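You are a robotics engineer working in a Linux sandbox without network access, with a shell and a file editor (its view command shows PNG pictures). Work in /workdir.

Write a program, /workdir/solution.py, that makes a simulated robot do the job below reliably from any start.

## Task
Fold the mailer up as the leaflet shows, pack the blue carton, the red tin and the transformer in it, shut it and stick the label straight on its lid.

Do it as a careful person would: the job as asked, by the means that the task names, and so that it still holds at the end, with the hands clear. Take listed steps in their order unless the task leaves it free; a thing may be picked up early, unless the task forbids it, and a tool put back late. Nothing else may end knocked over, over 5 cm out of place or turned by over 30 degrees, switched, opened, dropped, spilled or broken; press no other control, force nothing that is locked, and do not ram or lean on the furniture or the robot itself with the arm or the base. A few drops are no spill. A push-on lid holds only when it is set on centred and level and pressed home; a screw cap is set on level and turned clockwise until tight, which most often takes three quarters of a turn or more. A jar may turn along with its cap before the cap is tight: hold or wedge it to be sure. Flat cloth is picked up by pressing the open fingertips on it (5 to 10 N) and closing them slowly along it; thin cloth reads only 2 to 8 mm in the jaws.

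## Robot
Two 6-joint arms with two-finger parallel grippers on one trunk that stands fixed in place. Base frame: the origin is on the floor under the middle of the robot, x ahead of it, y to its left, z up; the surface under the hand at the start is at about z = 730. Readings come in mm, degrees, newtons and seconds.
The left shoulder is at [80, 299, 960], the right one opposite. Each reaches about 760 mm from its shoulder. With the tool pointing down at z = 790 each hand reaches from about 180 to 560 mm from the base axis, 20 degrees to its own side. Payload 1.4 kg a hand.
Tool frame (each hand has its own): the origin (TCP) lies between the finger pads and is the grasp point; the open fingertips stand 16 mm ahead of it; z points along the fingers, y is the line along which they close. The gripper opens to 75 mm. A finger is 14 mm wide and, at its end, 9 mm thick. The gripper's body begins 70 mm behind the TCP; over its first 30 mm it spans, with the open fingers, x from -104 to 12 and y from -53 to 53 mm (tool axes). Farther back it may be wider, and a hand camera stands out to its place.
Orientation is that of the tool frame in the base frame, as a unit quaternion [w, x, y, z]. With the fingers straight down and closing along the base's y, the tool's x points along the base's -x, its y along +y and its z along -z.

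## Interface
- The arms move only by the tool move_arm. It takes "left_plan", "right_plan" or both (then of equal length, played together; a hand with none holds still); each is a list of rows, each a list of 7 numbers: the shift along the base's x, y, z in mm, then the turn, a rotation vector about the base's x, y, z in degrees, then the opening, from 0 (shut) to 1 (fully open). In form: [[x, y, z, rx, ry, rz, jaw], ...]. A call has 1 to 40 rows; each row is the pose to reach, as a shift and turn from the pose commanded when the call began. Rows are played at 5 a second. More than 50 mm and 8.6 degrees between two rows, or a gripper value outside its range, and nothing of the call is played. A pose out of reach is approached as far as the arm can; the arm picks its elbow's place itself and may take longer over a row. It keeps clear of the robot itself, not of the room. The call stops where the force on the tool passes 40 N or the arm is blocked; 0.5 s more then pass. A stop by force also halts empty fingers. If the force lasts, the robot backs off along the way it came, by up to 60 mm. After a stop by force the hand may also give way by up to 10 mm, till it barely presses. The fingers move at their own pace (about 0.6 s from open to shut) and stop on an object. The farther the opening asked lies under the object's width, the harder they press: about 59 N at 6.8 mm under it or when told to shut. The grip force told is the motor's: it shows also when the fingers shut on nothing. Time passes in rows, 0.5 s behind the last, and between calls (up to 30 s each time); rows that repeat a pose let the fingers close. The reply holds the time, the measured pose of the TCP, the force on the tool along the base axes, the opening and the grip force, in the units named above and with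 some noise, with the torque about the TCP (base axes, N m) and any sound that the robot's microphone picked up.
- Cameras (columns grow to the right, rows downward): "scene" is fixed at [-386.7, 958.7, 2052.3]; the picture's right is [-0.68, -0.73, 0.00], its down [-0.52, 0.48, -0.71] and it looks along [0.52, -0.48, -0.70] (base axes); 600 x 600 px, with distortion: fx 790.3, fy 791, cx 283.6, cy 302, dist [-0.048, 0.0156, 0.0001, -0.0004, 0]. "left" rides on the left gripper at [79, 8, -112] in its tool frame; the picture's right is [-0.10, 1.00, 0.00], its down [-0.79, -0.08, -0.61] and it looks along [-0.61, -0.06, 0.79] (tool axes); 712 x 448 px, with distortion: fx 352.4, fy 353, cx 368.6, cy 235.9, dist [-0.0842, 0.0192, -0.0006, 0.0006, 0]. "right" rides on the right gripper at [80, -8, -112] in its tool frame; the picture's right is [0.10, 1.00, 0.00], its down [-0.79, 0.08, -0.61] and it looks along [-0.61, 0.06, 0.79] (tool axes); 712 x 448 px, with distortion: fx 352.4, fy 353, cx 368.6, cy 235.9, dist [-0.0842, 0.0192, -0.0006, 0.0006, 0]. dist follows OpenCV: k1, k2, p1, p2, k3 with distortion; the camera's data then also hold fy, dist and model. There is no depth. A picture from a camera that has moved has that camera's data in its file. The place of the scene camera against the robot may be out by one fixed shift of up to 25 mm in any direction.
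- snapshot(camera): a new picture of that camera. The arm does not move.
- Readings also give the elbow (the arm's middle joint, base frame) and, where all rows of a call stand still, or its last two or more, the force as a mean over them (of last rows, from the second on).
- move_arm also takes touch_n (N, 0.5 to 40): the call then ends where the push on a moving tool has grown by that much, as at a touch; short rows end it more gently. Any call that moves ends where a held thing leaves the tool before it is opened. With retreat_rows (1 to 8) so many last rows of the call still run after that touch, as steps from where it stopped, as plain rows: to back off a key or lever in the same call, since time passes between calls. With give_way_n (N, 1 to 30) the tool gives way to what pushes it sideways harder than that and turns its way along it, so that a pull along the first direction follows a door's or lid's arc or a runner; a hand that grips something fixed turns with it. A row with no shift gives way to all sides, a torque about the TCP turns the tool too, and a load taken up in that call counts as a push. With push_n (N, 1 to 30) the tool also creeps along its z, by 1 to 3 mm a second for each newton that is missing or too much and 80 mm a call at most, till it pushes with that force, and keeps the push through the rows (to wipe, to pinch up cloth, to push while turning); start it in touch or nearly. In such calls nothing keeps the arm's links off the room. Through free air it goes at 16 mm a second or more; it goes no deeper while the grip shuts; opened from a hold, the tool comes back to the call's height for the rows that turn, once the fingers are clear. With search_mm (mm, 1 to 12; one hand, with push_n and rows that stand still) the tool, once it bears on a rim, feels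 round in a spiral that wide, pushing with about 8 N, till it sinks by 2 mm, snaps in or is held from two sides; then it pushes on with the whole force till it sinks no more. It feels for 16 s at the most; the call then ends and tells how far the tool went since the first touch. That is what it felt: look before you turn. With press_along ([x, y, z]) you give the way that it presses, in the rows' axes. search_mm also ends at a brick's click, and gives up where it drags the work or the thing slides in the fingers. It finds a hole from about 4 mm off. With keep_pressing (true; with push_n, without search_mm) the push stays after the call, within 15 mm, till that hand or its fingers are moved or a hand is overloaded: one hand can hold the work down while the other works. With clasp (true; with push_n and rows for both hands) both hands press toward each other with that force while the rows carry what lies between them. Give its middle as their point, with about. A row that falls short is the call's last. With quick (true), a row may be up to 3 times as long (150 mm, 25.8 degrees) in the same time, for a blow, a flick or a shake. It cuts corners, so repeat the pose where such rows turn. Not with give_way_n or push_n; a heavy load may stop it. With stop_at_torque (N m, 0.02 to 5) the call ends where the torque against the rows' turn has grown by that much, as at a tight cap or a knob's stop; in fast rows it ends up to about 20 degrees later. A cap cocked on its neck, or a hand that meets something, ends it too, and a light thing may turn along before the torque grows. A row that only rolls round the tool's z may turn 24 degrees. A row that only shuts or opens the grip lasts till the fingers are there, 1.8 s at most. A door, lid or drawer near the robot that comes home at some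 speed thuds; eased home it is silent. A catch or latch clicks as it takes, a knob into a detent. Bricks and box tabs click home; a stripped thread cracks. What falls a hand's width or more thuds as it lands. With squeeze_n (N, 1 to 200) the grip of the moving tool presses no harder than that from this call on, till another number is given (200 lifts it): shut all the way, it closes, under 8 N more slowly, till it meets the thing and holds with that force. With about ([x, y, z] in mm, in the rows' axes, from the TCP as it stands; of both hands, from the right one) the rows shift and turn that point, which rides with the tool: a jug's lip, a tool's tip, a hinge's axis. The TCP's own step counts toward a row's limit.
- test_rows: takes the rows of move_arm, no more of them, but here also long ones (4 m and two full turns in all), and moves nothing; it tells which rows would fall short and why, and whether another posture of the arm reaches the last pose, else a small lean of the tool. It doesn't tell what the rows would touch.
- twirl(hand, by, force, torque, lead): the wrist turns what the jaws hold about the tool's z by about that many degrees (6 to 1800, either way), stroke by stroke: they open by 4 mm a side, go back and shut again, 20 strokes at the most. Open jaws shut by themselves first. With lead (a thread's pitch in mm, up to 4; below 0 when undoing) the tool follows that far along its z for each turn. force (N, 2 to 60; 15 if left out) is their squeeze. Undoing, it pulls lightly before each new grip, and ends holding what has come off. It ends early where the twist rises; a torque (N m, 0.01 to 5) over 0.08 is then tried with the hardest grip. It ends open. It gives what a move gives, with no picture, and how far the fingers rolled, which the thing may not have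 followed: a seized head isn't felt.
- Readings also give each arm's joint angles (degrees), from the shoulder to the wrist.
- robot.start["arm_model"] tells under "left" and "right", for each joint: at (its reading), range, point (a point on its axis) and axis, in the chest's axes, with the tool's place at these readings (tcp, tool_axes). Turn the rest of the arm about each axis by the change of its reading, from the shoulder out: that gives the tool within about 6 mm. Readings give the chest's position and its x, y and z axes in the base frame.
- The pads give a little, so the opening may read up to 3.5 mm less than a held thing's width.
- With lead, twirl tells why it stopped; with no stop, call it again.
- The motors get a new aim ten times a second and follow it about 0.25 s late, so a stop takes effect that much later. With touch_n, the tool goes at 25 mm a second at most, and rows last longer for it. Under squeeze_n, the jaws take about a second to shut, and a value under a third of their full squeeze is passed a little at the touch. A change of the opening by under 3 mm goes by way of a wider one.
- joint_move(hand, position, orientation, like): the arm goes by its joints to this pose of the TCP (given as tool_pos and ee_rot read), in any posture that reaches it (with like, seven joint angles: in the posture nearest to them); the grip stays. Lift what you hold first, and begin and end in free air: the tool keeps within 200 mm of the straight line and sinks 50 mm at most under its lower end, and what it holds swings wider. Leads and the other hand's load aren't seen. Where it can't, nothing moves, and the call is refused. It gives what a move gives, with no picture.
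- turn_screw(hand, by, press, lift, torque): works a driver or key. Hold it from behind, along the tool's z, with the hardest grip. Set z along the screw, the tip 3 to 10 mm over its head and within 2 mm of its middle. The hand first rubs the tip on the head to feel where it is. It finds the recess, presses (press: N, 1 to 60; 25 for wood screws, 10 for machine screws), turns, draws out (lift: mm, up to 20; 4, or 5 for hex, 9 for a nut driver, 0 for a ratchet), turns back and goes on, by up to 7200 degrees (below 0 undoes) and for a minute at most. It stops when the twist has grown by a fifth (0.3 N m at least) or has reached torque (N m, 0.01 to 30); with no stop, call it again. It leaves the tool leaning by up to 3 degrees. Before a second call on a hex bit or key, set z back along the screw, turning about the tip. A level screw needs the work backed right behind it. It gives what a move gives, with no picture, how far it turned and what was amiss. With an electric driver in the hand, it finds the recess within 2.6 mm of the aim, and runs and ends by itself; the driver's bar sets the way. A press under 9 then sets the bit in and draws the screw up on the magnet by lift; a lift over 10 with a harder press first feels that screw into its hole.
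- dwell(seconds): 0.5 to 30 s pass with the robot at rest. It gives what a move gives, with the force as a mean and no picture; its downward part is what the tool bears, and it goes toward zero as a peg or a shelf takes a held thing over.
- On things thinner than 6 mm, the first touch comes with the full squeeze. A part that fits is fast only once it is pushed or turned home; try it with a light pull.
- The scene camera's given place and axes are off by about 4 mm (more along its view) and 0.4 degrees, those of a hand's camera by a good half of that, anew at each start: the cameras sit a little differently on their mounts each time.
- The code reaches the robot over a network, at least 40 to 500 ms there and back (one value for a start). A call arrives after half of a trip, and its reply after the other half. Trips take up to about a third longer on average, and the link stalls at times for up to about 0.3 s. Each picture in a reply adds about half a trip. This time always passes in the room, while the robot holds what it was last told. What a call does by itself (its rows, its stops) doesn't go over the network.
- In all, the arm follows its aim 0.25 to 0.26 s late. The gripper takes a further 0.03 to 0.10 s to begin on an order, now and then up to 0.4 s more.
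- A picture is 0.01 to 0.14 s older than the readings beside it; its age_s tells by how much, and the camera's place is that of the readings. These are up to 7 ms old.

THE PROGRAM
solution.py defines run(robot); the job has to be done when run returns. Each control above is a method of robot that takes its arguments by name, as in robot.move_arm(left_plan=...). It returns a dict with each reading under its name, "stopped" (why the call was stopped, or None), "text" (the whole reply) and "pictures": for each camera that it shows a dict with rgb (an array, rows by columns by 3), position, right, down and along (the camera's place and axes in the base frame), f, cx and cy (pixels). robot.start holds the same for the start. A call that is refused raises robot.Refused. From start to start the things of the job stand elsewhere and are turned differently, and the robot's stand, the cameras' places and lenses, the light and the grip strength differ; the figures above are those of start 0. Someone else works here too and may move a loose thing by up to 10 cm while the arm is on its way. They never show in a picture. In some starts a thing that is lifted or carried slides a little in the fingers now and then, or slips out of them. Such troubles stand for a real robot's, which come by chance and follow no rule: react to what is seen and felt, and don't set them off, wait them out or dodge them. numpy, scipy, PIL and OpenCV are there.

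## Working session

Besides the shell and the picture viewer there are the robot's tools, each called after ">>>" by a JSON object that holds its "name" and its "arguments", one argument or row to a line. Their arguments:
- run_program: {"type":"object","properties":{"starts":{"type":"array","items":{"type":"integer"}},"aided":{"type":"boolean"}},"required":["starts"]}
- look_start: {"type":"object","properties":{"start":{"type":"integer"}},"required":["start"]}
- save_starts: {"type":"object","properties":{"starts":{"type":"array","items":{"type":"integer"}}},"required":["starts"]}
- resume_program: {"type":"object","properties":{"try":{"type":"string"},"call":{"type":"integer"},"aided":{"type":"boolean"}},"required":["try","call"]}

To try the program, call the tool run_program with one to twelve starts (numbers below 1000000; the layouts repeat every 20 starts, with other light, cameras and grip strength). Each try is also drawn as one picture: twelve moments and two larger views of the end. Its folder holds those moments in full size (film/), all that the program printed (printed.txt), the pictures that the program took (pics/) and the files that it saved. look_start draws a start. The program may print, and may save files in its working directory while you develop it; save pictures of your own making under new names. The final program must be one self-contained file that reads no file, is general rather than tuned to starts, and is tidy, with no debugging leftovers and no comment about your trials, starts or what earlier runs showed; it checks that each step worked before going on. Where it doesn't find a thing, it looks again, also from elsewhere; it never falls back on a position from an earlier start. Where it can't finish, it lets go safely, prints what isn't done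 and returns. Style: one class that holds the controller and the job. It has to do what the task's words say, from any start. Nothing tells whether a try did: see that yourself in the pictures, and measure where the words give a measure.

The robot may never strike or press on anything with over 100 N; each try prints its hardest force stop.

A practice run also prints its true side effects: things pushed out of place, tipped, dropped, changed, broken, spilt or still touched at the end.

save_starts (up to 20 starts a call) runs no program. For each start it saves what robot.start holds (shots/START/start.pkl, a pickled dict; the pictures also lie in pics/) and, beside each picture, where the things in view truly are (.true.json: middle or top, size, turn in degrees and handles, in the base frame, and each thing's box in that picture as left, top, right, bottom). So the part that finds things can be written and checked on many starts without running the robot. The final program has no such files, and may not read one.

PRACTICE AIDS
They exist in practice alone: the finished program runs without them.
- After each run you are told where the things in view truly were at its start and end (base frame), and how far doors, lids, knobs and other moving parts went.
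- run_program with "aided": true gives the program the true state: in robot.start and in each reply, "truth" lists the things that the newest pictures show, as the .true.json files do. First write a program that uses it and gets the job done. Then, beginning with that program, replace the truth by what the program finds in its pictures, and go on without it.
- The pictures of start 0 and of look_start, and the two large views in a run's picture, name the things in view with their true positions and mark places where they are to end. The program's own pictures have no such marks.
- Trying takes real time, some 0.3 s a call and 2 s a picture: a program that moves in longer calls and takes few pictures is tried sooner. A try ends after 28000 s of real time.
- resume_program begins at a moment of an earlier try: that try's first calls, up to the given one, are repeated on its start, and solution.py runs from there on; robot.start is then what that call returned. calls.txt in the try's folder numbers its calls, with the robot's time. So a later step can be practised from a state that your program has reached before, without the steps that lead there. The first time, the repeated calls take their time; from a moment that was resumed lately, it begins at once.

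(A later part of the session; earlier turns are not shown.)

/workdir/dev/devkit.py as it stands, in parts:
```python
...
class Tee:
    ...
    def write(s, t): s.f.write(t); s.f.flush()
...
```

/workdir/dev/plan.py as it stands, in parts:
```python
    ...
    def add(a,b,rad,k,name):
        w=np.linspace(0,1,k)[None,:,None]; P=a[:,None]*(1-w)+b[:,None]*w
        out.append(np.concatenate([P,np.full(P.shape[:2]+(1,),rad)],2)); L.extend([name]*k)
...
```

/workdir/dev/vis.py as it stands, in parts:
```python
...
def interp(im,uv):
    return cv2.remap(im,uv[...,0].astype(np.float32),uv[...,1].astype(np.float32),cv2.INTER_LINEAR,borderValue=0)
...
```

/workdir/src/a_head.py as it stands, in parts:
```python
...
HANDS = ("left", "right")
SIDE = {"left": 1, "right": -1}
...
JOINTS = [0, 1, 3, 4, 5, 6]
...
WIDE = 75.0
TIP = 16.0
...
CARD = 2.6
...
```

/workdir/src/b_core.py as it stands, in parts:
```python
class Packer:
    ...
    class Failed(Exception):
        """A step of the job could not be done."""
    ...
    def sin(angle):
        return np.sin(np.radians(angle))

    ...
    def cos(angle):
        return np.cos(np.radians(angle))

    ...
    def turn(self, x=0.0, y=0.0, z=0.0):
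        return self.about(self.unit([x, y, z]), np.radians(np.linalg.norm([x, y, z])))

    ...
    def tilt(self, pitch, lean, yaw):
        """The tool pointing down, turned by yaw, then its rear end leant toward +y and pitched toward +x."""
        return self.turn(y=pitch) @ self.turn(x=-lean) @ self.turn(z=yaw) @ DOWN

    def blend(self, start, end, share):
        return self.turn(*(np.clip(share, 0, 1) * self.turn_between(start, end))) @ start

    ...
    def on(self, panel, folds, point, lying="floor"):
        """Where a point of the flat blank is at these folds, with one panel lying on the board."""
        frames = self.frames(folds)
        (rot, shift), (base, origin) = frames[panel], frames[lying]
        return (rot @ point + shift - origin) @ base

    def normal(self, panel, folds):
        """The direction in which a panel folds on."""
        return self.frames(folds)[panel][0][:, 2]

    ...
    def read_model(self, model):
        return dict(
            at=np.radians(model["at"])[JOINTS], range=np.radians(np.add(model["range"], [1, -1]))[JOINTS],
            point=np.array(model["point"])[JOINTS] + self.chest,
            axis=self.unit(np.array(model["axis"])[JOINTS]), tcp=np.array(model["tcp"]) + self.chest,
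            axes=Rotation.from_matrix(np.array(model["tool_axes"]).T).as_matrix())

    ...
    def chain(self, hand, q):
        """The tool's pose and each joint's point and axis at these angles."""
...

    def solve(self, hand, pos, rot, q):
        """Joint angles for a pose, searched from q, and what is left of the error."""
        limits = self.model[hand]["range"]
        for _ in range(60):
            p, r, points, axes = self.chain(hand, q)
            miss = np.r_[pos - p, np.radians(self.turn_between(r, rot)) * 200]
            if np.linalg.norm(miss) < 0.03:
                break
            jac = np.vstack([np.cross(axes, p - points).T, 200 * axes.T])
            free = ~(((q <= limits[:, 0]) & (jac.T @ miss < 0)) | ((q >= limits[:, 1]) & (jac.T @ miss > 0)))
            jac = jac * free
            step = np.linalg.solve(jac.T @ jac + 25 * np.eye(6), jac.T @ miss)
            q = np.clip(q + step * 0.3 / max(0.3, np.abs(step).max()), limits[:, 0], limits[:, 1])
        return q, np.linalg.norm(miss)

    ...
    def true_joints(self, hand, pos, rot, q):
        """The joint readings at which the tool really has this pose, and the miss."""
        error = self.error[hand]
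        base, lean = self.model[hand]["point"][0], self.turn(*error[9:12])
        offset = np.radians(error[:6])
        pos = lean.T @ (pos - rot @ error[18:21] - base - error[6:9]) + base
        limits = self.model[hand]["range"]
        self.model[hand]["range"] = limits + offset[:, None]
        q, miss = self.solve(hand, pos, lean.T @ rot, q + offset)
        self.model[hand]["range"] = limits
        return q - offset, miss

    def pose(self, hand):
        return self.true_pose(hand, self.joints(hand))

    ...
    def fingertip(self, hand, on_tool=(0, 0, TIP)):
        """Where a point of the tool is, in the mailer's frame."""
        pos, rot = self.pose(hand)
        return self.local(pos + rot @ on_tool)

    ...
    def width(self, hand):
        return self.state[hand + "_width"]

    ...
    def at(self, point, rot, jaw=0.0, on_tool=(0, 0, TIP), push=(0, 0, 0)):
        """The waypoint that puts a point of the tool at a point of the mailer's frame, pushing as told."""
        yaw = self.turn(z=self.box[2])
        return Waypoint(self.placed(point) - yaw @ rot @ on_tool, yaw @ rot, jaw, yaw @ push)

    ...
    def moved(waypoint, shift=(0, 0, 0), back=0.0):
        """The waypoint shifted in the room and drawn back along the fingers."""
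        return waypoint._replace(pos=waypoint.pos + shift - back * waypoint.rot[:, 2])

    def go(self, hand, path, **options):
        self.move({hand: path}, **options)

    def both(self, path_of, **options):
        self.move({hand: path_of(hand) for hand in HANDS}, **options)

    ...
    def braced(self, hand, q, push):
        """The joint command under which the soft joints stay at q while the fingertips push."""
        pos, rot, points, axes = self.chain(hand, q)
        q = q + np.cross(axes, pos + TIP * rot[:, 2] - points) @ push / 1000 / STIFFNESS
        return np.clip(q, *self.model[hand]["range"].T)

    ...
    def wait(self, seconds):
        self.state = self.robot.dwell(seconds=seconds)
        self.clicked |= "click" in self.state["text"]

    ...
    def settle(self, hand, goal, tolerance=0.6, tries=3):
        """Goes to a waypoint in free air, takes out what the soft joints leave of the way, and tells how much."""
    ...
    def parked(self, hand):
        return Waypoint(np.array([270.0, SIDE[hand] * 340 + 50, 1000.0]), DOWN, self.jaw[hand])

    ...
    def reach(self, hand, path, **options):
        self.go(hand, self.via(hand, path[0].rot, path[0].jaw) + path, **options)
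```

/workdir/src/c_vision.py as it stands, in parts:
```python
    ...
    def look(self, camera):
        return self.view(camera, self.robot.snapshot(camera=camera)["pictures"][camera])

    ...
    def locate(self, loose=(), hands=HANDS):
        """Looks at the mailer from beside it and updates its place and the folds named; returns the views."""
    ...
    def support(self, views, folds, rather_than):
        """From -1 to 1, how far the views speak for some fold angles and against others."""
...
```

```bash
cd /workdir; python3 - <<'E'
p='src/b_core.py'; s=open(p).read()
s=s.replace('''range=np.radians(np.add(model["range"], [1, -1]))[JOINTS],''','''range=np.radians(model["range"])[JOINTS],''')
s=s.replace('''    def solve(self, hand, pos, rot, q):
        """Joint angles for a pose, searched from q, and what is left of the error."""
        limits = self.model[hand]["range"]
        for _ in range(60):
            p, r, points, axes = self.chain(hand, q)
''','''    def limits(self, hand, margin):
        return self.model[hand]["range"] + np.radians([margin, -margin])

    def solve(self, hand, pos, rot, q, offset=0.0, margin=0.0):
        """Joint angles for a pose, searched from q, and what is left of the error."""
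        limits = self.limits(hand, margin)
        for _ in range(60):
            p, r, points, axes = self.chain(hand, q + offset)
''')
s=s.replace('''        offset = np.radians(error[:6])
        pos = lean.T @ (pos - rot @ error[18:21] - base - error[6:9]) + base
        limits = self.model[hand]["range"]
        self.model[hand]["range"] = limits + offset[:, None]
        q, miss = self.solve(hand, pos, lean.T @ rot, q + offset)
        self.model[hand]["range"] = limits
        return q - offset, miss
''','''        pos = lean.T @ (pos - rot @ error[18:21] - base - error[6:9]) + base
        return self.solve(hand, pos, lean.T @ rot, q, np.radians(error[:6]), margin=1.5)
''')
s=s.replace('''np.clip(q, *self.model[hand]["range"].T)''','''np.clip(q, *self.limits(hand, 1.0).T)''')
open(p,'w').write(s)
E
cat > src/d_fold.py <<'E'
    # ---- holding and feeling

    def check(self, holds, otherwise):
        if not holds:
            raise self.Failed(otherwise)

    def has_card(self, hand):
        return 0.7 < self.width(hand) < 6

    def hold_down(self, hand, place, rot, over, force=22):
        """Presses a lying panel on the board with the shut fingers."""
        corner = min(((x, y, TIP) for x in (-6, 7) for y in (-7.5, 7.5)), key=lambda p: (rot @ p)[2])

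        def tip(z, share=0.0):
            return self.at([*place, CARD + z], rot, 0, corner, (0, 0, -share * force))

        depth = 2
        self.reach(hand, [tip(z) for z in (over, 20, 12, 5, 2, -1)] + [tip(-depth, 0.7)], hold=1)
        for _ in range(4):
            missing = force - self.state[hand + "_wrist_force"][2]
            if missing < 4:
                break
            depth += missing / 5
            self.go(hand, [tip(-depth, 0.7)], step=2, hold=1)

    def hold_floor(self, hand):
        self.hold_down(hand, (-41, 47 * SIDE[hand]), self.tilt(-2, 21 * SIDE[hand], -86 * SIDE[hand]), 128)

    def leave_floor(self, hand):
        here = self.here(hand)
        self.go(hand, [self.moved(here, [4 * (z > 0), SIDE[hand] * y, z]) for y, z in ((0, 0), (0, 20), (25, 90), (110, 130))])

    def feel_board(self, hand, at_height, on_tool):
        """The height at which a fingertip's corner meets the board."""
        self.settle(hand, at_height(6))
        self.go(hand, [at_height(-2.5)], step=2, hold=1)
        return self.fingertip(hand, on_tool)[2]

    def follow(self, hand):
        """Takes the mailer to be where the hand that holds it has got to."""
        (pos, rot), goal = self.pose(hand), self.goal[hand]
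        self.box[:2] += (pos - goal.pos + TIP * (rot - goal.rot)[:, 2])[:2]
        self.goal[hand] = None

    # ---- front and back wall

    def front_grip(self, front, jaw=0.0, back=0.0, out=0.0, centred=False):
        """The right hand at the front wall's edge. Past the wrist's reach the jaws open and one finger presses on."""
        over = max(0, front - 122)
        jaw = max(jaw, 3 + 0.45 * over if over else 0)
        point = self.on("front", {"back": back, "front": front}, (-103.5 - 0.7 * out, 25 - 0.7 * out, 0), lying="back")
        return self.at(point + [0.1 * over, 0, 0], self.tilt(back + front - over - 90, -52, 90), jaw,
                       (0, max(CARD, 0 if centred else jaw) / 2, TIP), np.array([6.75, 0, -13.5]) * min(1, over / 20))

    def ear_grip(self, back, jaw=0.0, tool=None, out=0.0, centred=False):
        """The left hand at the flat left ear of the back wall, which it turns the wall by."""
        tool = back if tool is None else tool
        over = max(0, tool - 122)
        jaw = max(jaw, 3 + 0.45 * over if over else 0)
        centred = centred or not jaw
        point = self.on("left back ear", {"back": back}, (101, 108 + out, centred * CARD / 2))
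        return self.at(point - [0.1 * over, 0, 0], self.tilt(90 - tool + over, 32, 90), jaw,
                       (0, 0 if centred else -jaw / 2, TIP), np.array([-4, 0, -6]) * min(1, over / 8))

    def lift_floor(self):
        """With the back wall held down, rolls the floor up by the front edge; ends with that edge pinched."""
        low, high, corner = self.tilt(-4, -28, 90), self.tilt(-27.3, -33.2, 71.7), (7, WIDE / 2, TIP)

        def flat(x, z, force=0.0):
            return self.at([x, 25, z], low, WIDE, corner, (force, 0, 0))

        def lifted(angle, share=1.0, sink=0.0):
            point = self.on("front", {"back": angle, "front": angle / 4}, (sink - 117.5, 25, 0), lying="back")
            return self.at(point + [1, 0, board - 2], self.blend(low, high, (angle - 25) / 35), WIDE, corner,
                           (share * np.interp(angle, [20, 45, 65], [7, 5, 2]), 0, 0))

        self.reach("right", [flat(-110, 100), flat(-121, 40)])
        board = self.feel_board("right", lambda z: flat(-121, z), corner)
        catch = [flat(-121, board - 1), flat(-116, board - 1, 7), flat(-116, board - 1, 7)]
        self.go("right", catch + [lifted(a) for a in (2, 5, 10, 16, 16)], step=10)
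        self.go("right", [lifted(8), flat(-119, 4), flat(-123, 2), flat(-123, board - 2.5)], hold=1)
        self.go("right", catch + [lifted(2)], step=10)
        self.go("right", [lifted(a, 1, max(0, a - 62)) for a in (5, 10, 16, 24, 32, 40, 48, 56, 64, 70, 76, 82)])
        self.wait(5)
        self.go("right", [lifted(a, 0.3, 20) for a in (70, 60, 50)])
        self.go("right", [self.front_grip(3, jaw, back=52) for jaw in (WIDE, 45, 19)])
        self.go("right", [self.front_grip(3, back=52)], hold=3)
        return self.has_card("right")

    def raise_front(self):
        self.hold_down("left", (95, 70), self.tilt(16, 37.2, -100.4), 78)
        self.check(self.lift_floor(), "the front edge could not be lifted")
        here = self.here("left")
        self.go("left", [here, self.moved(here, back=30), self.moved(here, [0, 40, 40], back=100)])
        self.go("right", [self.front_grip(front, back=back) for back, front in (
            (45, 12), (35, 28), (25, 45), (15, 63), (6, 80), (0, 90), (0, 100), (0, 112), (0, 122))], hold=1)
        self.follow("right")
        self.go("right", [self.front_grip(a) for a in (127, 132, 138, 144, 149)], hold=1)
        self.wait(8)
        self.go("right", [self.front_grip(a, 16.5) for a in (144, 138, 130, 123, 115, 107, 99)]
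                + [self.front_grip(88, 16.5, centred=True)])
        self.go("right", [self.front_grip(88, jaw, centred=True) for jaw in (7.5, 0)], hold=2)
        self.folds.update(front=84, back=40)
        self.check(self.has_card("right"), "the front wall did not stay in the hand")

    def raise_back(self):
        beside = self.ear_grip(40, WIDE, 80, out=60, centred=True)
        self.reach("left", [self.moved(beside, [0, 0, 60])]
                   + [self.ear_grip(45, 60, 72, out, centred=True) for out in (40, 0)], hold=1)
        self.go("left", [self.ear_grip(back, jaw, max(72, back)) for back, jaw in (
            (40, 45), (50, 34), (60, 22.5), (70, 15), (80, 9), (82, 0))], hold=3)
        self.check(self.has_card("left"), "the back wall's ear was missed")
        self.go("right", [self.front_grip(88, jaw, out=out, centred=True) for jaw, out in (
            (7.5, 0), (16.5, 0), (16.5, 50), (16.5, 110))] + [self.parked("right")])
        self.go("left", [self.ear_grip(a) for a in (90, 100, 111, 122)], hold=1)
        self.follow("left")
        self.go("left", [self.ear_grip(a) for a in (127, 132, 138, 143)], hold=1)
        self.wait(8)
        self.go("left", [self.ear_grip(a, 16.5) for a in (138, 130, 123, 114, 105, 96)]
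                + [self.ear_grip(a, jaw, out=out, centred=True) for a, jaw, out in ((85, 22.5, 0), (80, 30, 0), (80, 30, 70))])
        self.folds.update(back=74)
        self.locate(("front", "back", "lid"))
        self.check(self.folds["front"] > 70 and self.folds["back"] > 55, "the front and back wall do not stand")

    # ---- side walls

    def fold_ear(self, hand, wall):
        """Sweeps an ear in with the pad of one finger, well past square so that it stays in."""
        ear, side, end = f"{hand} {wall} ear", SIDE[hand], 1 if wall == "back" else -1
        opening, postures = EAR_SWEEP[ear]

        def sweep(angle, share=1.0, up=0.0, jaw=None):
            folds = {**self.folds, ear: angle}
            gap = np.interp(angle, [25, 85, 100, 115], [opening, 10, 10, 0])
            point = (end * (59 + np.interp(angle, [0, 70, 100, 150], [12, 20, 21, 19])),
                     side * (90 + np.interp(angle, [0, 1], [46, 46])), -4.5)
            rot = self.tilt(*(np.interp(angle, (-8, 40, 90, 150), column) for column in zip(*postures)))
            return self.at(self.on(ear, folds, point) + [0, 0, up], rot, gap if jaw is None else jaw,
                           (0, -end * (gap / 2 + 3.75), 14),
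                           share * np.interp(angle, [0, 20, 160], [0, 1.5, 2.5]) * self.normal(ear, folds))

        start = sweep(-8 if wall == "back" else -14, 0)
        self.reach(hand, [self.moved(start, [end * x, side * y, z]) for x, y, z in (
            (25, 70, 100), (28, 40, 45), (12, 8, 8), (0, 0, 0))])
        self.go(hand, [sweep(a) for a in (0, 10, 20, 32, 45, 60, 75, 90, 102, 114, 126, 138, 155)], hold=18)
        up = -10 if hand == "left" else 0
        back = [sweep(a, share, up * k, 0) for a, share, k in (
            (140, 0.5, 0.2), (125, 0.3, 0.7), (110, 0.1, 1), (95, 0, 1), (78, 0, 1), (78, 0, 1), (78, 0, 1))]
        self.go(hand, back + [self.moved(back[-1], [-8, side * 25, 10]), self.moved(back[-1], [-10, side * 45, 60])])
        self.folds[ear] = 91

    def ears_in(self, hand, views):
        return all(self.support(views, {ear: 90}, {ear: 30}) > 0 for ear in (hand + " front ear", hand + " back ear"))

    def slide_out(self):
        """Squares the mailer up by its front wall, far enough from the robot for the wrists to have room."""
        def grip(front, jaw=0.0, out=0.0):
            return self.front_grip(front, jaw, out=out, centred=True)

        self.reach("right", [grip(88, 34, 110), grip(86, 34, 50), grip(86, 34), grip(88, 22.5), grip(88, 11), grip(88)], hold=3)
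        self.check(self.has_card("right"), "the front wall was missed")
        self.box = np.array([max(352, self.home[0]), self.home[1], 0])
        self.go("right", [grip(90)], step=8, hold=2)
        self.go("right", [grip(90, 7.5), grip(90, 16.5), grip(90, 16.5, 50), grip(90, 16.5, 110)])

    def side_folds(self, hand, outer, top, inner):
        return {hand + " outer": outer, hand + " top": top, hand + " inner": inner}

    def crease_side(self, hand):
        """Lifts the side's far edge by friction, so that it stays up far enough for a finger to get under it."""
        side = SIDE[hand]
        rot, corner = self.tilt(-16, 2 * side, 0), (7, -7.5 * side, TIP)

        def tip(y, z, force=0.0):
            return self.at([-6, side * y, z], rot, 0, corner, (0, -side * force, 0))

        def edge(outer, top, inner, force=5.0, sink=1.5):
            point = self.on(hand + " inner", self.side_folds(hand, outer, top, inner), (0, side * 215.6, CARD / 2))
            return tip(side * point[1], board + point[2] - CARD / 2 - sink, force)

        self.reach(hand, [tip(222, 110), tip(222, 60)])
        board = self.feel_board(hand, lambda z: tip(222, z), corner)
        catch = [tip(221.5, board - 1), tip(215, board - 1, 5), tip(215, board - 1, 5), edge(1, 1, 1), edge(3, 3, 2), edge(5, 5, 4)]
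        self.go(hand, catch + [edge(8, 7, 6)], step=10)
        self.go(hand, [tip(214, 15, 3), tip(220, 4), tip(223, 2), tip(223, board - 2.5)], hold=1)
        self.go(hand, catch + [edge(7, 10, 7), edge(8, 20, 10, 4, 2.5), edge(8, 33, 12, 4, 3), edge(8, 48, 14, 3, 3)], step=10, hold=4)
        self.go(hand, [edge(5, 38, 8, 1, 3), edge(0, 27, 2, 0, 3), tip(222, 26)], step=10)

    def rolling(self, hand, outer, curl, out=0.0):
        """The fingers on the inner wall as the side rises and curls in; they open to straddle the outer wall."""
        side, angle = SIDE[hand], outer + curl
        folds = self.side_folds(hand, outer, 0.75 * curl, 0.25 * curl)
        point = self.on(hand + " inner", folds, (-10, side * (158.5 + np.interp(angle, [36, 100, 240], [48, 38, 42])), -4.5))
        lean = np.interp(angle, [60, 130], [26, 30])
        gap = (96.3 - side * point[1] + np.interp(angle, [150, 200], [12, 0])) / self.cos(lean) - 3.75
        gap = np.interp(angle, [125, 160], [0, 1]) * np.clip(gap, 0, WIDE)
        push = self.normal(hand + " inner", folds) * np.interp(angle, [30, 60, 130, 240], [0, 2, 2.5, 3])
        push[1] *= np.interp(angle, [100, 130], [1, 0])
        rot = self.turn(x=-side * lean) @ self.tilt(-np.interp(angle, [70, 170], [14, 19]), 0, 0)
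        return self.at(point + [0, side * out, 0], rot, gap, (0, -side * (gap / 2 + 3.75), 12), push)

    def closing(self, hand, curl, lean, depth, clear=1.0, force=2.5):
        """One finger outside the outer wall, the other on the inner wall as it swings down."""
        side, top = SIDE[hand], min(95, curl - 35)
        folds = self.side_folds(hand, 89, top, curl - top)
        point = self.on(hand + " inner", folds, (-12, side * (158.5 + depth), -4.2))
        if curl > 155:
            point[2] = max(point[2], 62.4 + depth * self.cos(curl) + 4.2 * self.sin(curl))
        span = 94.3 + clear - side * point[1]
        gap = span / self.cos(lean) if lean > 0 else span * self.cos(lean) - (59.8 - point[2]) * self.sin(lean)
        gap = np.clip(gap - 3.75, 0, WIDE)
        return self.at(point, self.turn(x=-side * lean) @ self.tilt(-21, 0, 0), gap, (0, -side * (gap / 2 + 3.75), 12),
                       self.normal(hand + " inner", folds) * [force, 0, force])

    def raise_side(self, hand):
        self.crease_side(hand)
        under = self.rolling(hand, -6, 40, out=20)
        self.go(hand, [self.moved(under, [0, 0, 15]), under, self.rolling(hand, -6, 40, out=10)])
        self.go(hand, [self.rolling(hand, *angles) for angles in (
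            (0, 40), (8, 40), (18, 40), (32, 40), (46, 40), (60, 40), (75, 40), (84, 44), (85, 55))], step=12)
        views = [self.look(h) for h in HANDS]
        self.check(self.support(views, self.side_folds(hand, 83, 40, 15), self.side_folds(hand, 10, 20, 5)) > 0,
                   f"the {hand} side did not come up")

    def square_walls(self):
        """The left hand pushes the front wall upright and holds the back wall so, which lowers the ears' tips."""
        rot, here = self.tilt(-2, 25, -86), self.here("left")

        def behind(front, up=0.0):
            return self.at(self.on("front", {"front": front}, (-105, 55, -4.5)) + [0, 0, up], rot, 0, (0, 3.75, 14))

        self.go("left", [here, self.moved(here, [8, 0, 20]), self.moved(here, [8, 20, 75]), behind(55, 45), behind(60)])
        self.go("left", [behind(a) for a in (70, 80, 87, 92)], hold=1)
        self.go("left", [behind(80), behind(70), behind(66, 60), self.at([-50, 170, 150], rot)])
        self.reach("left", [self.moved(self.ear_grip(70, 60, 80, 60, centred=True), [0, 0, 60])]
                   + [self.ear_grip(72, 52, 80, out, centred=True) for out in (40, 0)], hold=1)
        self.go("left", [self.ear_grip(66, 34, 80), self.ear_grip(76, 19, 82), self.ear_grip(86, 9),
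                         self.ear_grip(88), self.ear_grip(89)], hold=3)
        self.check(self.has_card("left"), "the back wall's ear was missed")

    def latch_side(self, hand):
        """Swings the inner wall down, squeezes it to the outer wall and draws it down till its tabs click."""
        self.go(hand, [self.closing(hand, *pose) for pose in (
            (102, 27, 42), (112, 22, 43), (124, 12, 45), (135, 3, 47), (146, -5, 49), (156, -10, 50))], step=12)
        home = self.closing(hand, 181, -9, 48, clear=0, force=0)
        shut = home._replace(jaw=0)
        self.clicked = False
        self.go(hand, [self.closing(hand, 164, -10, 50), self.closing(hand, 171, -10, 49), self.closing(hand, 177, -10, 48, -1),
                       home._replace(jaw=home.jaw - 2.25), shut], hold=4, squeeze_n=45)
        self.go(hand, [shut], hold=4, squeeze_n=8)
        for depth, force in ((2, 5), (4, 9), (6, 12)):
            self.go(hand, [self.moved(shut, [0, 0, -depth])._replace(push=force * shut.rot[:, 2])], hold=2)
            if self.clicked:
                break
        self.box[1] += self.fingertip(hand, (0, 0, 12))[1] - SIDE[hand] * 90
        self.go(hand, [self.here(hand, 0), self.here(hand, 26)], hold=2, squeeze_n=200)

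        def above(z, jaw=0.0, force=0.0):
            return self.at([-18, SIDE[hand] * 88.5, z], self.tilt(-21, 0, 0), jaw, (7, 0, TIP), (0, 0, -force))

        self.go(hand, [above(25, 52), above(76, 52), above(76, 26), above(76), above(70), above(65), above(62), above(60, 0, 8)], hold=2)
        self.go(hand, [above(58, 0, 14), above(56, 0, 20)], hold=3)
        self.go(hand, [above(66), above(100), self.at([-10, SIDE[hand] * 150, 140], self.tilt(-21, 0, 0))])
        self.folds.update(self.side_folds(hand, 89, 84, 96), front=86, back=88)

    def check_side(self, hand):
        views = self.locate(("front", "back", "lid"))
        self.check(self.clicked and self.support(views, {}, self.side_folds(hand, 55, 60, 45)) > 0,
                   f"the {hand} wall did not latch")

    def fold_right_ears(self):
        self.hold_floor("left")
        for wall in ("back", "front"):
            self.fold_ear("right", wall)
        self.leave_floor("left")
        self.slide_out()
        self.check(self.ears_in("right", self.locate(("front", "back", "lid"))), "the right ears are not in")

    def fold_right_side(self):
        self.hold_floor("left")
        self.raise_side("right")
        self.square_walls()
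        self.go("right", [self.rolling("right", 85, curl) for curl in (72, 90)], step=12)
        self.latch_side("right")
        self.go("left", [self.ear_grip(a, jaw, out=out, centred=True) for a, jaw, out in (
            (88, 11, 0), (87, 22.5, 0), (87, 30, 0), (87, 30, 70))])
        self.check_side("right")

    def fold_left_side(self):
        self.hold_floor("right")
        for wall in ("back", "front"):
            self.fold_ear("left", wall)
        self.raise_side("left")
        self.go("left", [self.rolling("left", 85, curl) for curl in (72, 90)], step=12)
        self.leave_floor("right")
        self.latch_side("left")
        self.check_side("left")

    # ---- the lid

    def fold_wings(self):
        """Pinches both wings up, then squeezes them against the lid so that they stay square to it."""
        def posture(hand):
            return self.tilt(0, 47, -90) if hand == "left" else self.tilt(0, -50, 90)

        def wing(hand, angle, x, y, z):
            return self.on(hand + " wing", {**self.folds, hand + " wing": angle}, (x, SIDE[hand] * y, z))

        def pinch(hand, angle, jaw=0.0, back=0.0):
            rot = self.turn(z=SIDE[hand] * angle) @ posture(hand)
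            return self.moved(self.at(wing(hand, angle, 187.5, 118, CARD / 2), rot, jaw), back=back)

        def claw(hand, angle, force=0.0, gap=42.0, out=0.0):
            return self.at(wing(hand, angle, 185.5, 115, 0) + [0, SIDE[hand] * out, 0], posture(hand), gap,
                           (-6, -SIDE[hand] * gap / 2, TIP), (0, -SIDE[hand] * force, 0))

        def release(hand, gap, out=0.0):
            point = self.on("lid", self.folds, (185.5, SIDE[hand] * 56, -gap / 12)) + [0, SIDE[hand] * out, 0.4 * out]
            return self.at(point, posture(hand), gap, (-6, SIDE[hand] * gap / 2, TIP))

        self.both(lambda h: [pinch(h, 0, 45, back=70), pinch(h, 0, 45)], hold=1)
        self.both(lambda h: [pinch(h, 0, 22.5), pinch(h, 0)], hold=3)
        self.check(all(map(self.has_card, HANDS)), "a wing of the lid was missed")
        self.both(lambda h: [pinch(h, angle) for angle in (15, 30, 45, 60, 72, 84)], hold=8)
        self.both(lambda h: [pinch(h, 70), pinch(h, 55), pinch(h, 48, 11), pinch(h, 46, 22.5), pinch(h, 46, 22.5, 50)])
        self.both(lambda h: [claw(h, 35, out=45), claw(h, 35, out=8)], hold=1)
        self.both(lambda h: [claw(h, *pose) for pose in ((45, 1), (60, 2), (75, 3), (90, 4), (105, 4))], step=12, hold=1)
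        self.both(lambda h: [claw(h, *pose) for pose in ((118, 4, 36), (130, 3, 29), (141, 2.5, 23), (152, 2, 17))], step=12, hold=1)
        self.wait(2)
        self.both(lambda h: [release(h, *pose) for pose in ((30,), (50,), (70,), (70,), (70,), (70, 40), (70, 100))], step=20)
        self.folds.update({hand + " wing": 88 for hand in HANDS})
        views = self.locate(("lid", "flap"))
        self.check(all(self.support(views, {}, {hand + " wing": 45}) > 0 for hand in HANDS), "the lid's wings did not stay in")

    def crease_flap(self):
        """Pinches the tuck flap over and presses it on with the rear finger, so that it stays bent."""
        def grip(flap, tool, jaw=0.0, back=0.0):
            point = self.on("flap", {**self.folds, "flap": flap}, (270, -35, CARD / 2))
            return self.moved(self.at(point, self.tilt(-tool, -54, 90), jaw, (0, 0, 12)), back=back)

        def press(flap, tool, force, jaw=60.0):
            point = self.on("flap", {**self.folds, "flap": flap}, (269, -35, 0))
            return self.at(point, self.tilt(-tool, -54, 90), jaw, (0, -jaw / 2, TIP), (0.15 * force, 0, -force))

        rest = self.folds["flap"]
        self.reach("right", [grip(rest, rest, 45, back=70), grip(rest, rest, 45)], hold=1)
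        self.go("right", [grip(rest, rest, 22.5), grip(rest, rest)], hold=3)
        self.check(self.has_card("right"), "the tuck flap was missed")
        self.go("right", [grip(a, a) for a in (15, 30, 45, 60, 74) if a > rest], hold=1)
        self.go("right", [press(76, 74, force, jaw) for jaw, force in ((7.5, 3), (22.5, 5), (37.5, 5), (60, 5))], hold=1)
        self.go("right", [press(87, 68, 5.5), press(99, 62, 6), press(112, 56, 6)], hold=1)
        for force in np.arange(6.7, 11, 0.7):
            if self.fingertip("right", (0, -30, TIP))[2] < 169:
                break
            self.go("right", [press(112, 56, force)], hold=1)
        self.wait(4)
        self.go("right", [press(100, 56, 4), press(80, 56, 1), press(58, 56, 0), self.moved(press(45, 52, 0), back=70)])
        self.folds["flap"] = 68
        self.locate(("lid", "flap"))
        self.check(self.folds["flap"] > 52, "the tuck flap did not stay bent")

    def shut_lid(self):
        """Grips lid and flap across their crease, carries the flap in behind the front wall and presses the lid down."""
        def posture(pitch):
            return self.turn(z=-5 - self.box[2]) @ self.tilt(-pitch, -66, 90)

        def ridge(lid, flap, push=(0, 0, 0), gap=None, depth=29):
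            folds = {"back": 91.3, "lid": lid - 1.3, "flap": flap}
            point, opposite = self.on("flap", folds, (232 + depth, -25, 0)), self.on("lid", folds, (232 - depth, -25, 0))
            gap = gap or np.linalg.norm(point - opposite)
            return self.at(point, posture(max(-30, lid - 90 + flap / 2)), gap, (7, gap / 2, TIP), push)

        def carried(lid):
            return ridge(lid, 118, (3 * self.sin(lid - 30), 0, -3 * self.cos(lid - 30)))

        def pressed(lid, pitch, gap, force):
            folds = {"back": 91.3, "lid": lid - 1.3}
            return self.at(self.on("lid", folds, (203, -25, 0)), posture(pitch), gap, (7, -gap / 2, TIP),
                           force * self.normal("lid", folds))

        above = self.moved(ridge(-2, 50, gap=64, depth=32), [0, 0, 10])
        self.reach("right", [self.moved(above, [0, -80, 30]), above, ridge(-2, 56, gap=64, depth=32)], hold=1)
        self.go("right", [ridge(lid, flap, (1, 0, -force), 64, 32) for lid, flap, force in (
            (-3, 68, 1), (-3, 80, 3), (-2, 92, 4), (0, 104, 5))], step=10, hold=1)
        self.go("right", [ridge(1, 107, (0, 0, -5), 50, 31), ridge(2, 112, (-0.5, 0, -4), 40, 30), carried(3)], hold=2)
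        self.go("right", [carried(lid) for lid in (12, 21, 30, 38, 46, 54, 60)], step=10, hold=1)
        self.go("right", [carried(66), carried(73)], step=10, hold=1)
        self.go("right", [pressed(74, 34, 34, 3), pressed(74, 24, 42, 3), pressed(75, 14, 52, 3), pressed(76, 4, 60, 3)], hold=1)
        self.go("right", [pressed(81, 0, 62, 5), pressed(86, 0, 62, 7), pressed(92, 0, 62, 9)], step=8, hold=1)
        self.wait(4)
        self.go("right", [pressed(88, 0, 62, 0), pressed(70, 0, 62, 0), self.moved(pressed(70, 0, 62, 0), [0, 0, 50])])
        self.folds.update(front=84.5, back=91.3, lid=90, flap=89)
        self.locate(("front", "lid"))
        self.check(self.folds["lid"] > 85, "the lid did not stay shut")

E
python3 - <<'E'
p='/workdir/src/d_fold.py'; s=open(p).read()
s=s.replace('''            point = (end * (59 + np.interp(angle, [0, 70, 100, 150], [12, 20, 21, 19])),
                     side * (90 + np.interp(angle, [0, 1], [46, 46])), -4.5)
''','''            point = end * np.interp(angle, [0, 70, 100, 150], [71, 79, 80, 78]), side * 136, -4.5
''')
open(p,'w').write(s)
E
cd /workdir; grep -n "def earpt" -A3 dev/plan.py; cat >> src/a_head.py <<'E'
# For each ear: the jaws' opening at first, and the tool's pitch, lean and yaw at -8, 40, 90 and 150 degrees of its sweep.
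EAR_SWEEP = {
    "right back ear": (70, ((20, -60, 68), (2, -60, 60), (-19, -50, 82), (-24, -48, 90))),
    "right front ear": (34, ((-16, -48, 86), (-18, -52, 90), (-3, -52, 80), (5, -52, 76))),
    "left back ear": (50, ((12, 21, 84), (15, 27, 86), (-10, 32, 82), (-30, 35, 70))),
    "left front ear": (34, ((-17, 32, 76), (-20, 33, 82), (-10, 35, 86), (1, 36, 87)))}

E
grep -n "squeezed\|light\|drag\|open\|press" -A1 runs/076_start9/log.txt | cut -c1-140 | head -30; grep -n "squeezed\|light\|drag\|open" -A1 runs/075_start9/log.txt | cut -c1-140 | head -12
```

```text
138:def earpt(e,A,psi,r=42,ss=22,n=8):
139-    g=1 if e[2]=='L' else -1; sx=-1 if e[1]=='F' else 1
140-    return on(e,{**A,e:psi},(sx*(59+ss),g*(90+r),-n))
141-def rollpose(g,o,phi,fwd=16,x0=0,u=None,gap=0):
20:squeezed w11.4 g40 #159 M(347,58,742) y5 t0 eFL=90 eBL=90 tL=71.5 iL=109 l err[-3.9 10.  -3.5] F[-2.3  1.9 14.6]
21-     o90.4 t71.5 i108.6 tab y86.5 z2.2 tip [-6.7 83.7 16. ]
22:light w12.4 g12 #160 tL=76.5 iL=104 l err[-3.7 10.1 -3.1] F[-0.9  1.  11.3]
23-     o90.4 t76.5 i103.8 tab y86.5 z1.6 tip [-6.8 83.6 15.6]
--
25:drag 2 w13.4 g8 #161 tL=80.1 iL=100 l err[-4.5  9.5 -3. ] F[-2.7  0.4 13.6]
26-     o90.4 t80.1 i100.3 tab y86.5 z1.2 tip [-6.1 84.2 13.5]
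27:open w26.5 g0 #162 M(349,52,742) y5 t0 oL=89.6 iL=99.6 l err[-0.3  2.9 -0.3] F[-0.3  1.9  0.5]
28-     o89.6 t80.1 i99.6 tab y85.8 z1.3 tip [-5.8 81.3 13.8]
29:press w0.0 g39 #163  l err[ 6.1 -2.7  3.3] F[-0.6  0.9 -0.1]
30-     o89.6 t80.1 i99.6 tab y85.8 z1.3 tip [-17.6  91.2  59.2]
31:press w0.0 g39 #164  l err[ 9.8 -3.8  5.3] F[-0.2  0.4  0.8]
32-     o89.6 t80.1 i99.6 tab y85.8 z1.3 tip [-21.2  92.3  55.2]
33:press w0.0 g39 #165  l err[15.2 -5.9  8.8] F[-0.1  0.4  1.5]
34-     o89.6 t80.1 i99.6 tab y85.8 z1.3 tip [-26.7  94.4  49.7]
4:squeezed w12.8 g38 #116 eFR=90 eBR=90 tR=68.5 iR=112 r err[-1.  -2.3 -6.7] F[-2.  -3.3 15.5]
5-     o90.5 t68.5 i111.5 tab y86.5 z2.5 tip [ -9.6 -91.4  19.1]
6:light w13.9 g11 #117 tR=74.1 iR=106 r err[-1.2 -2.1 -6.3] F[-1.8 -2.3 12.1]
7-     o90.4 t74.1 i106.1 tab y86.5 z1.9 tip [ -9.4 -91.6  18.7]
--
9:drag 2 w14.0 g11 #118 tR=79.8 iR=101 r err[-2.1 -0.8 -6.2] F[-2.5 -1.6 19.8]
10-     o90.4 t79.8 i100.6 tab y86.5 z1.2 tip [ -8.4 -93.   16.7]
11:drag 4 w15.6 g7 #119  r err[-3.4 -0.3 -1.9] F[-1.7  0.2 12.1]
12-     o90.4 t80.1 i100.3 tab y86.5 z1.2 tip [ -7.2 -93.4  10.4]
13:drag 6 w16.1 g8 #120  r err[-4.  -0.2 -0.6] F[-1.1  0.1 12. ]
14-     o90.4 t80.1 i100.3 tab y86.5 z1.2 tip [ -6.6 -93.5   7.1]
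15:drag 8 w16.0 g7 #121  r err[-4.3  0.7 -1.3] F[-3.8 -0.2 15.1]
```

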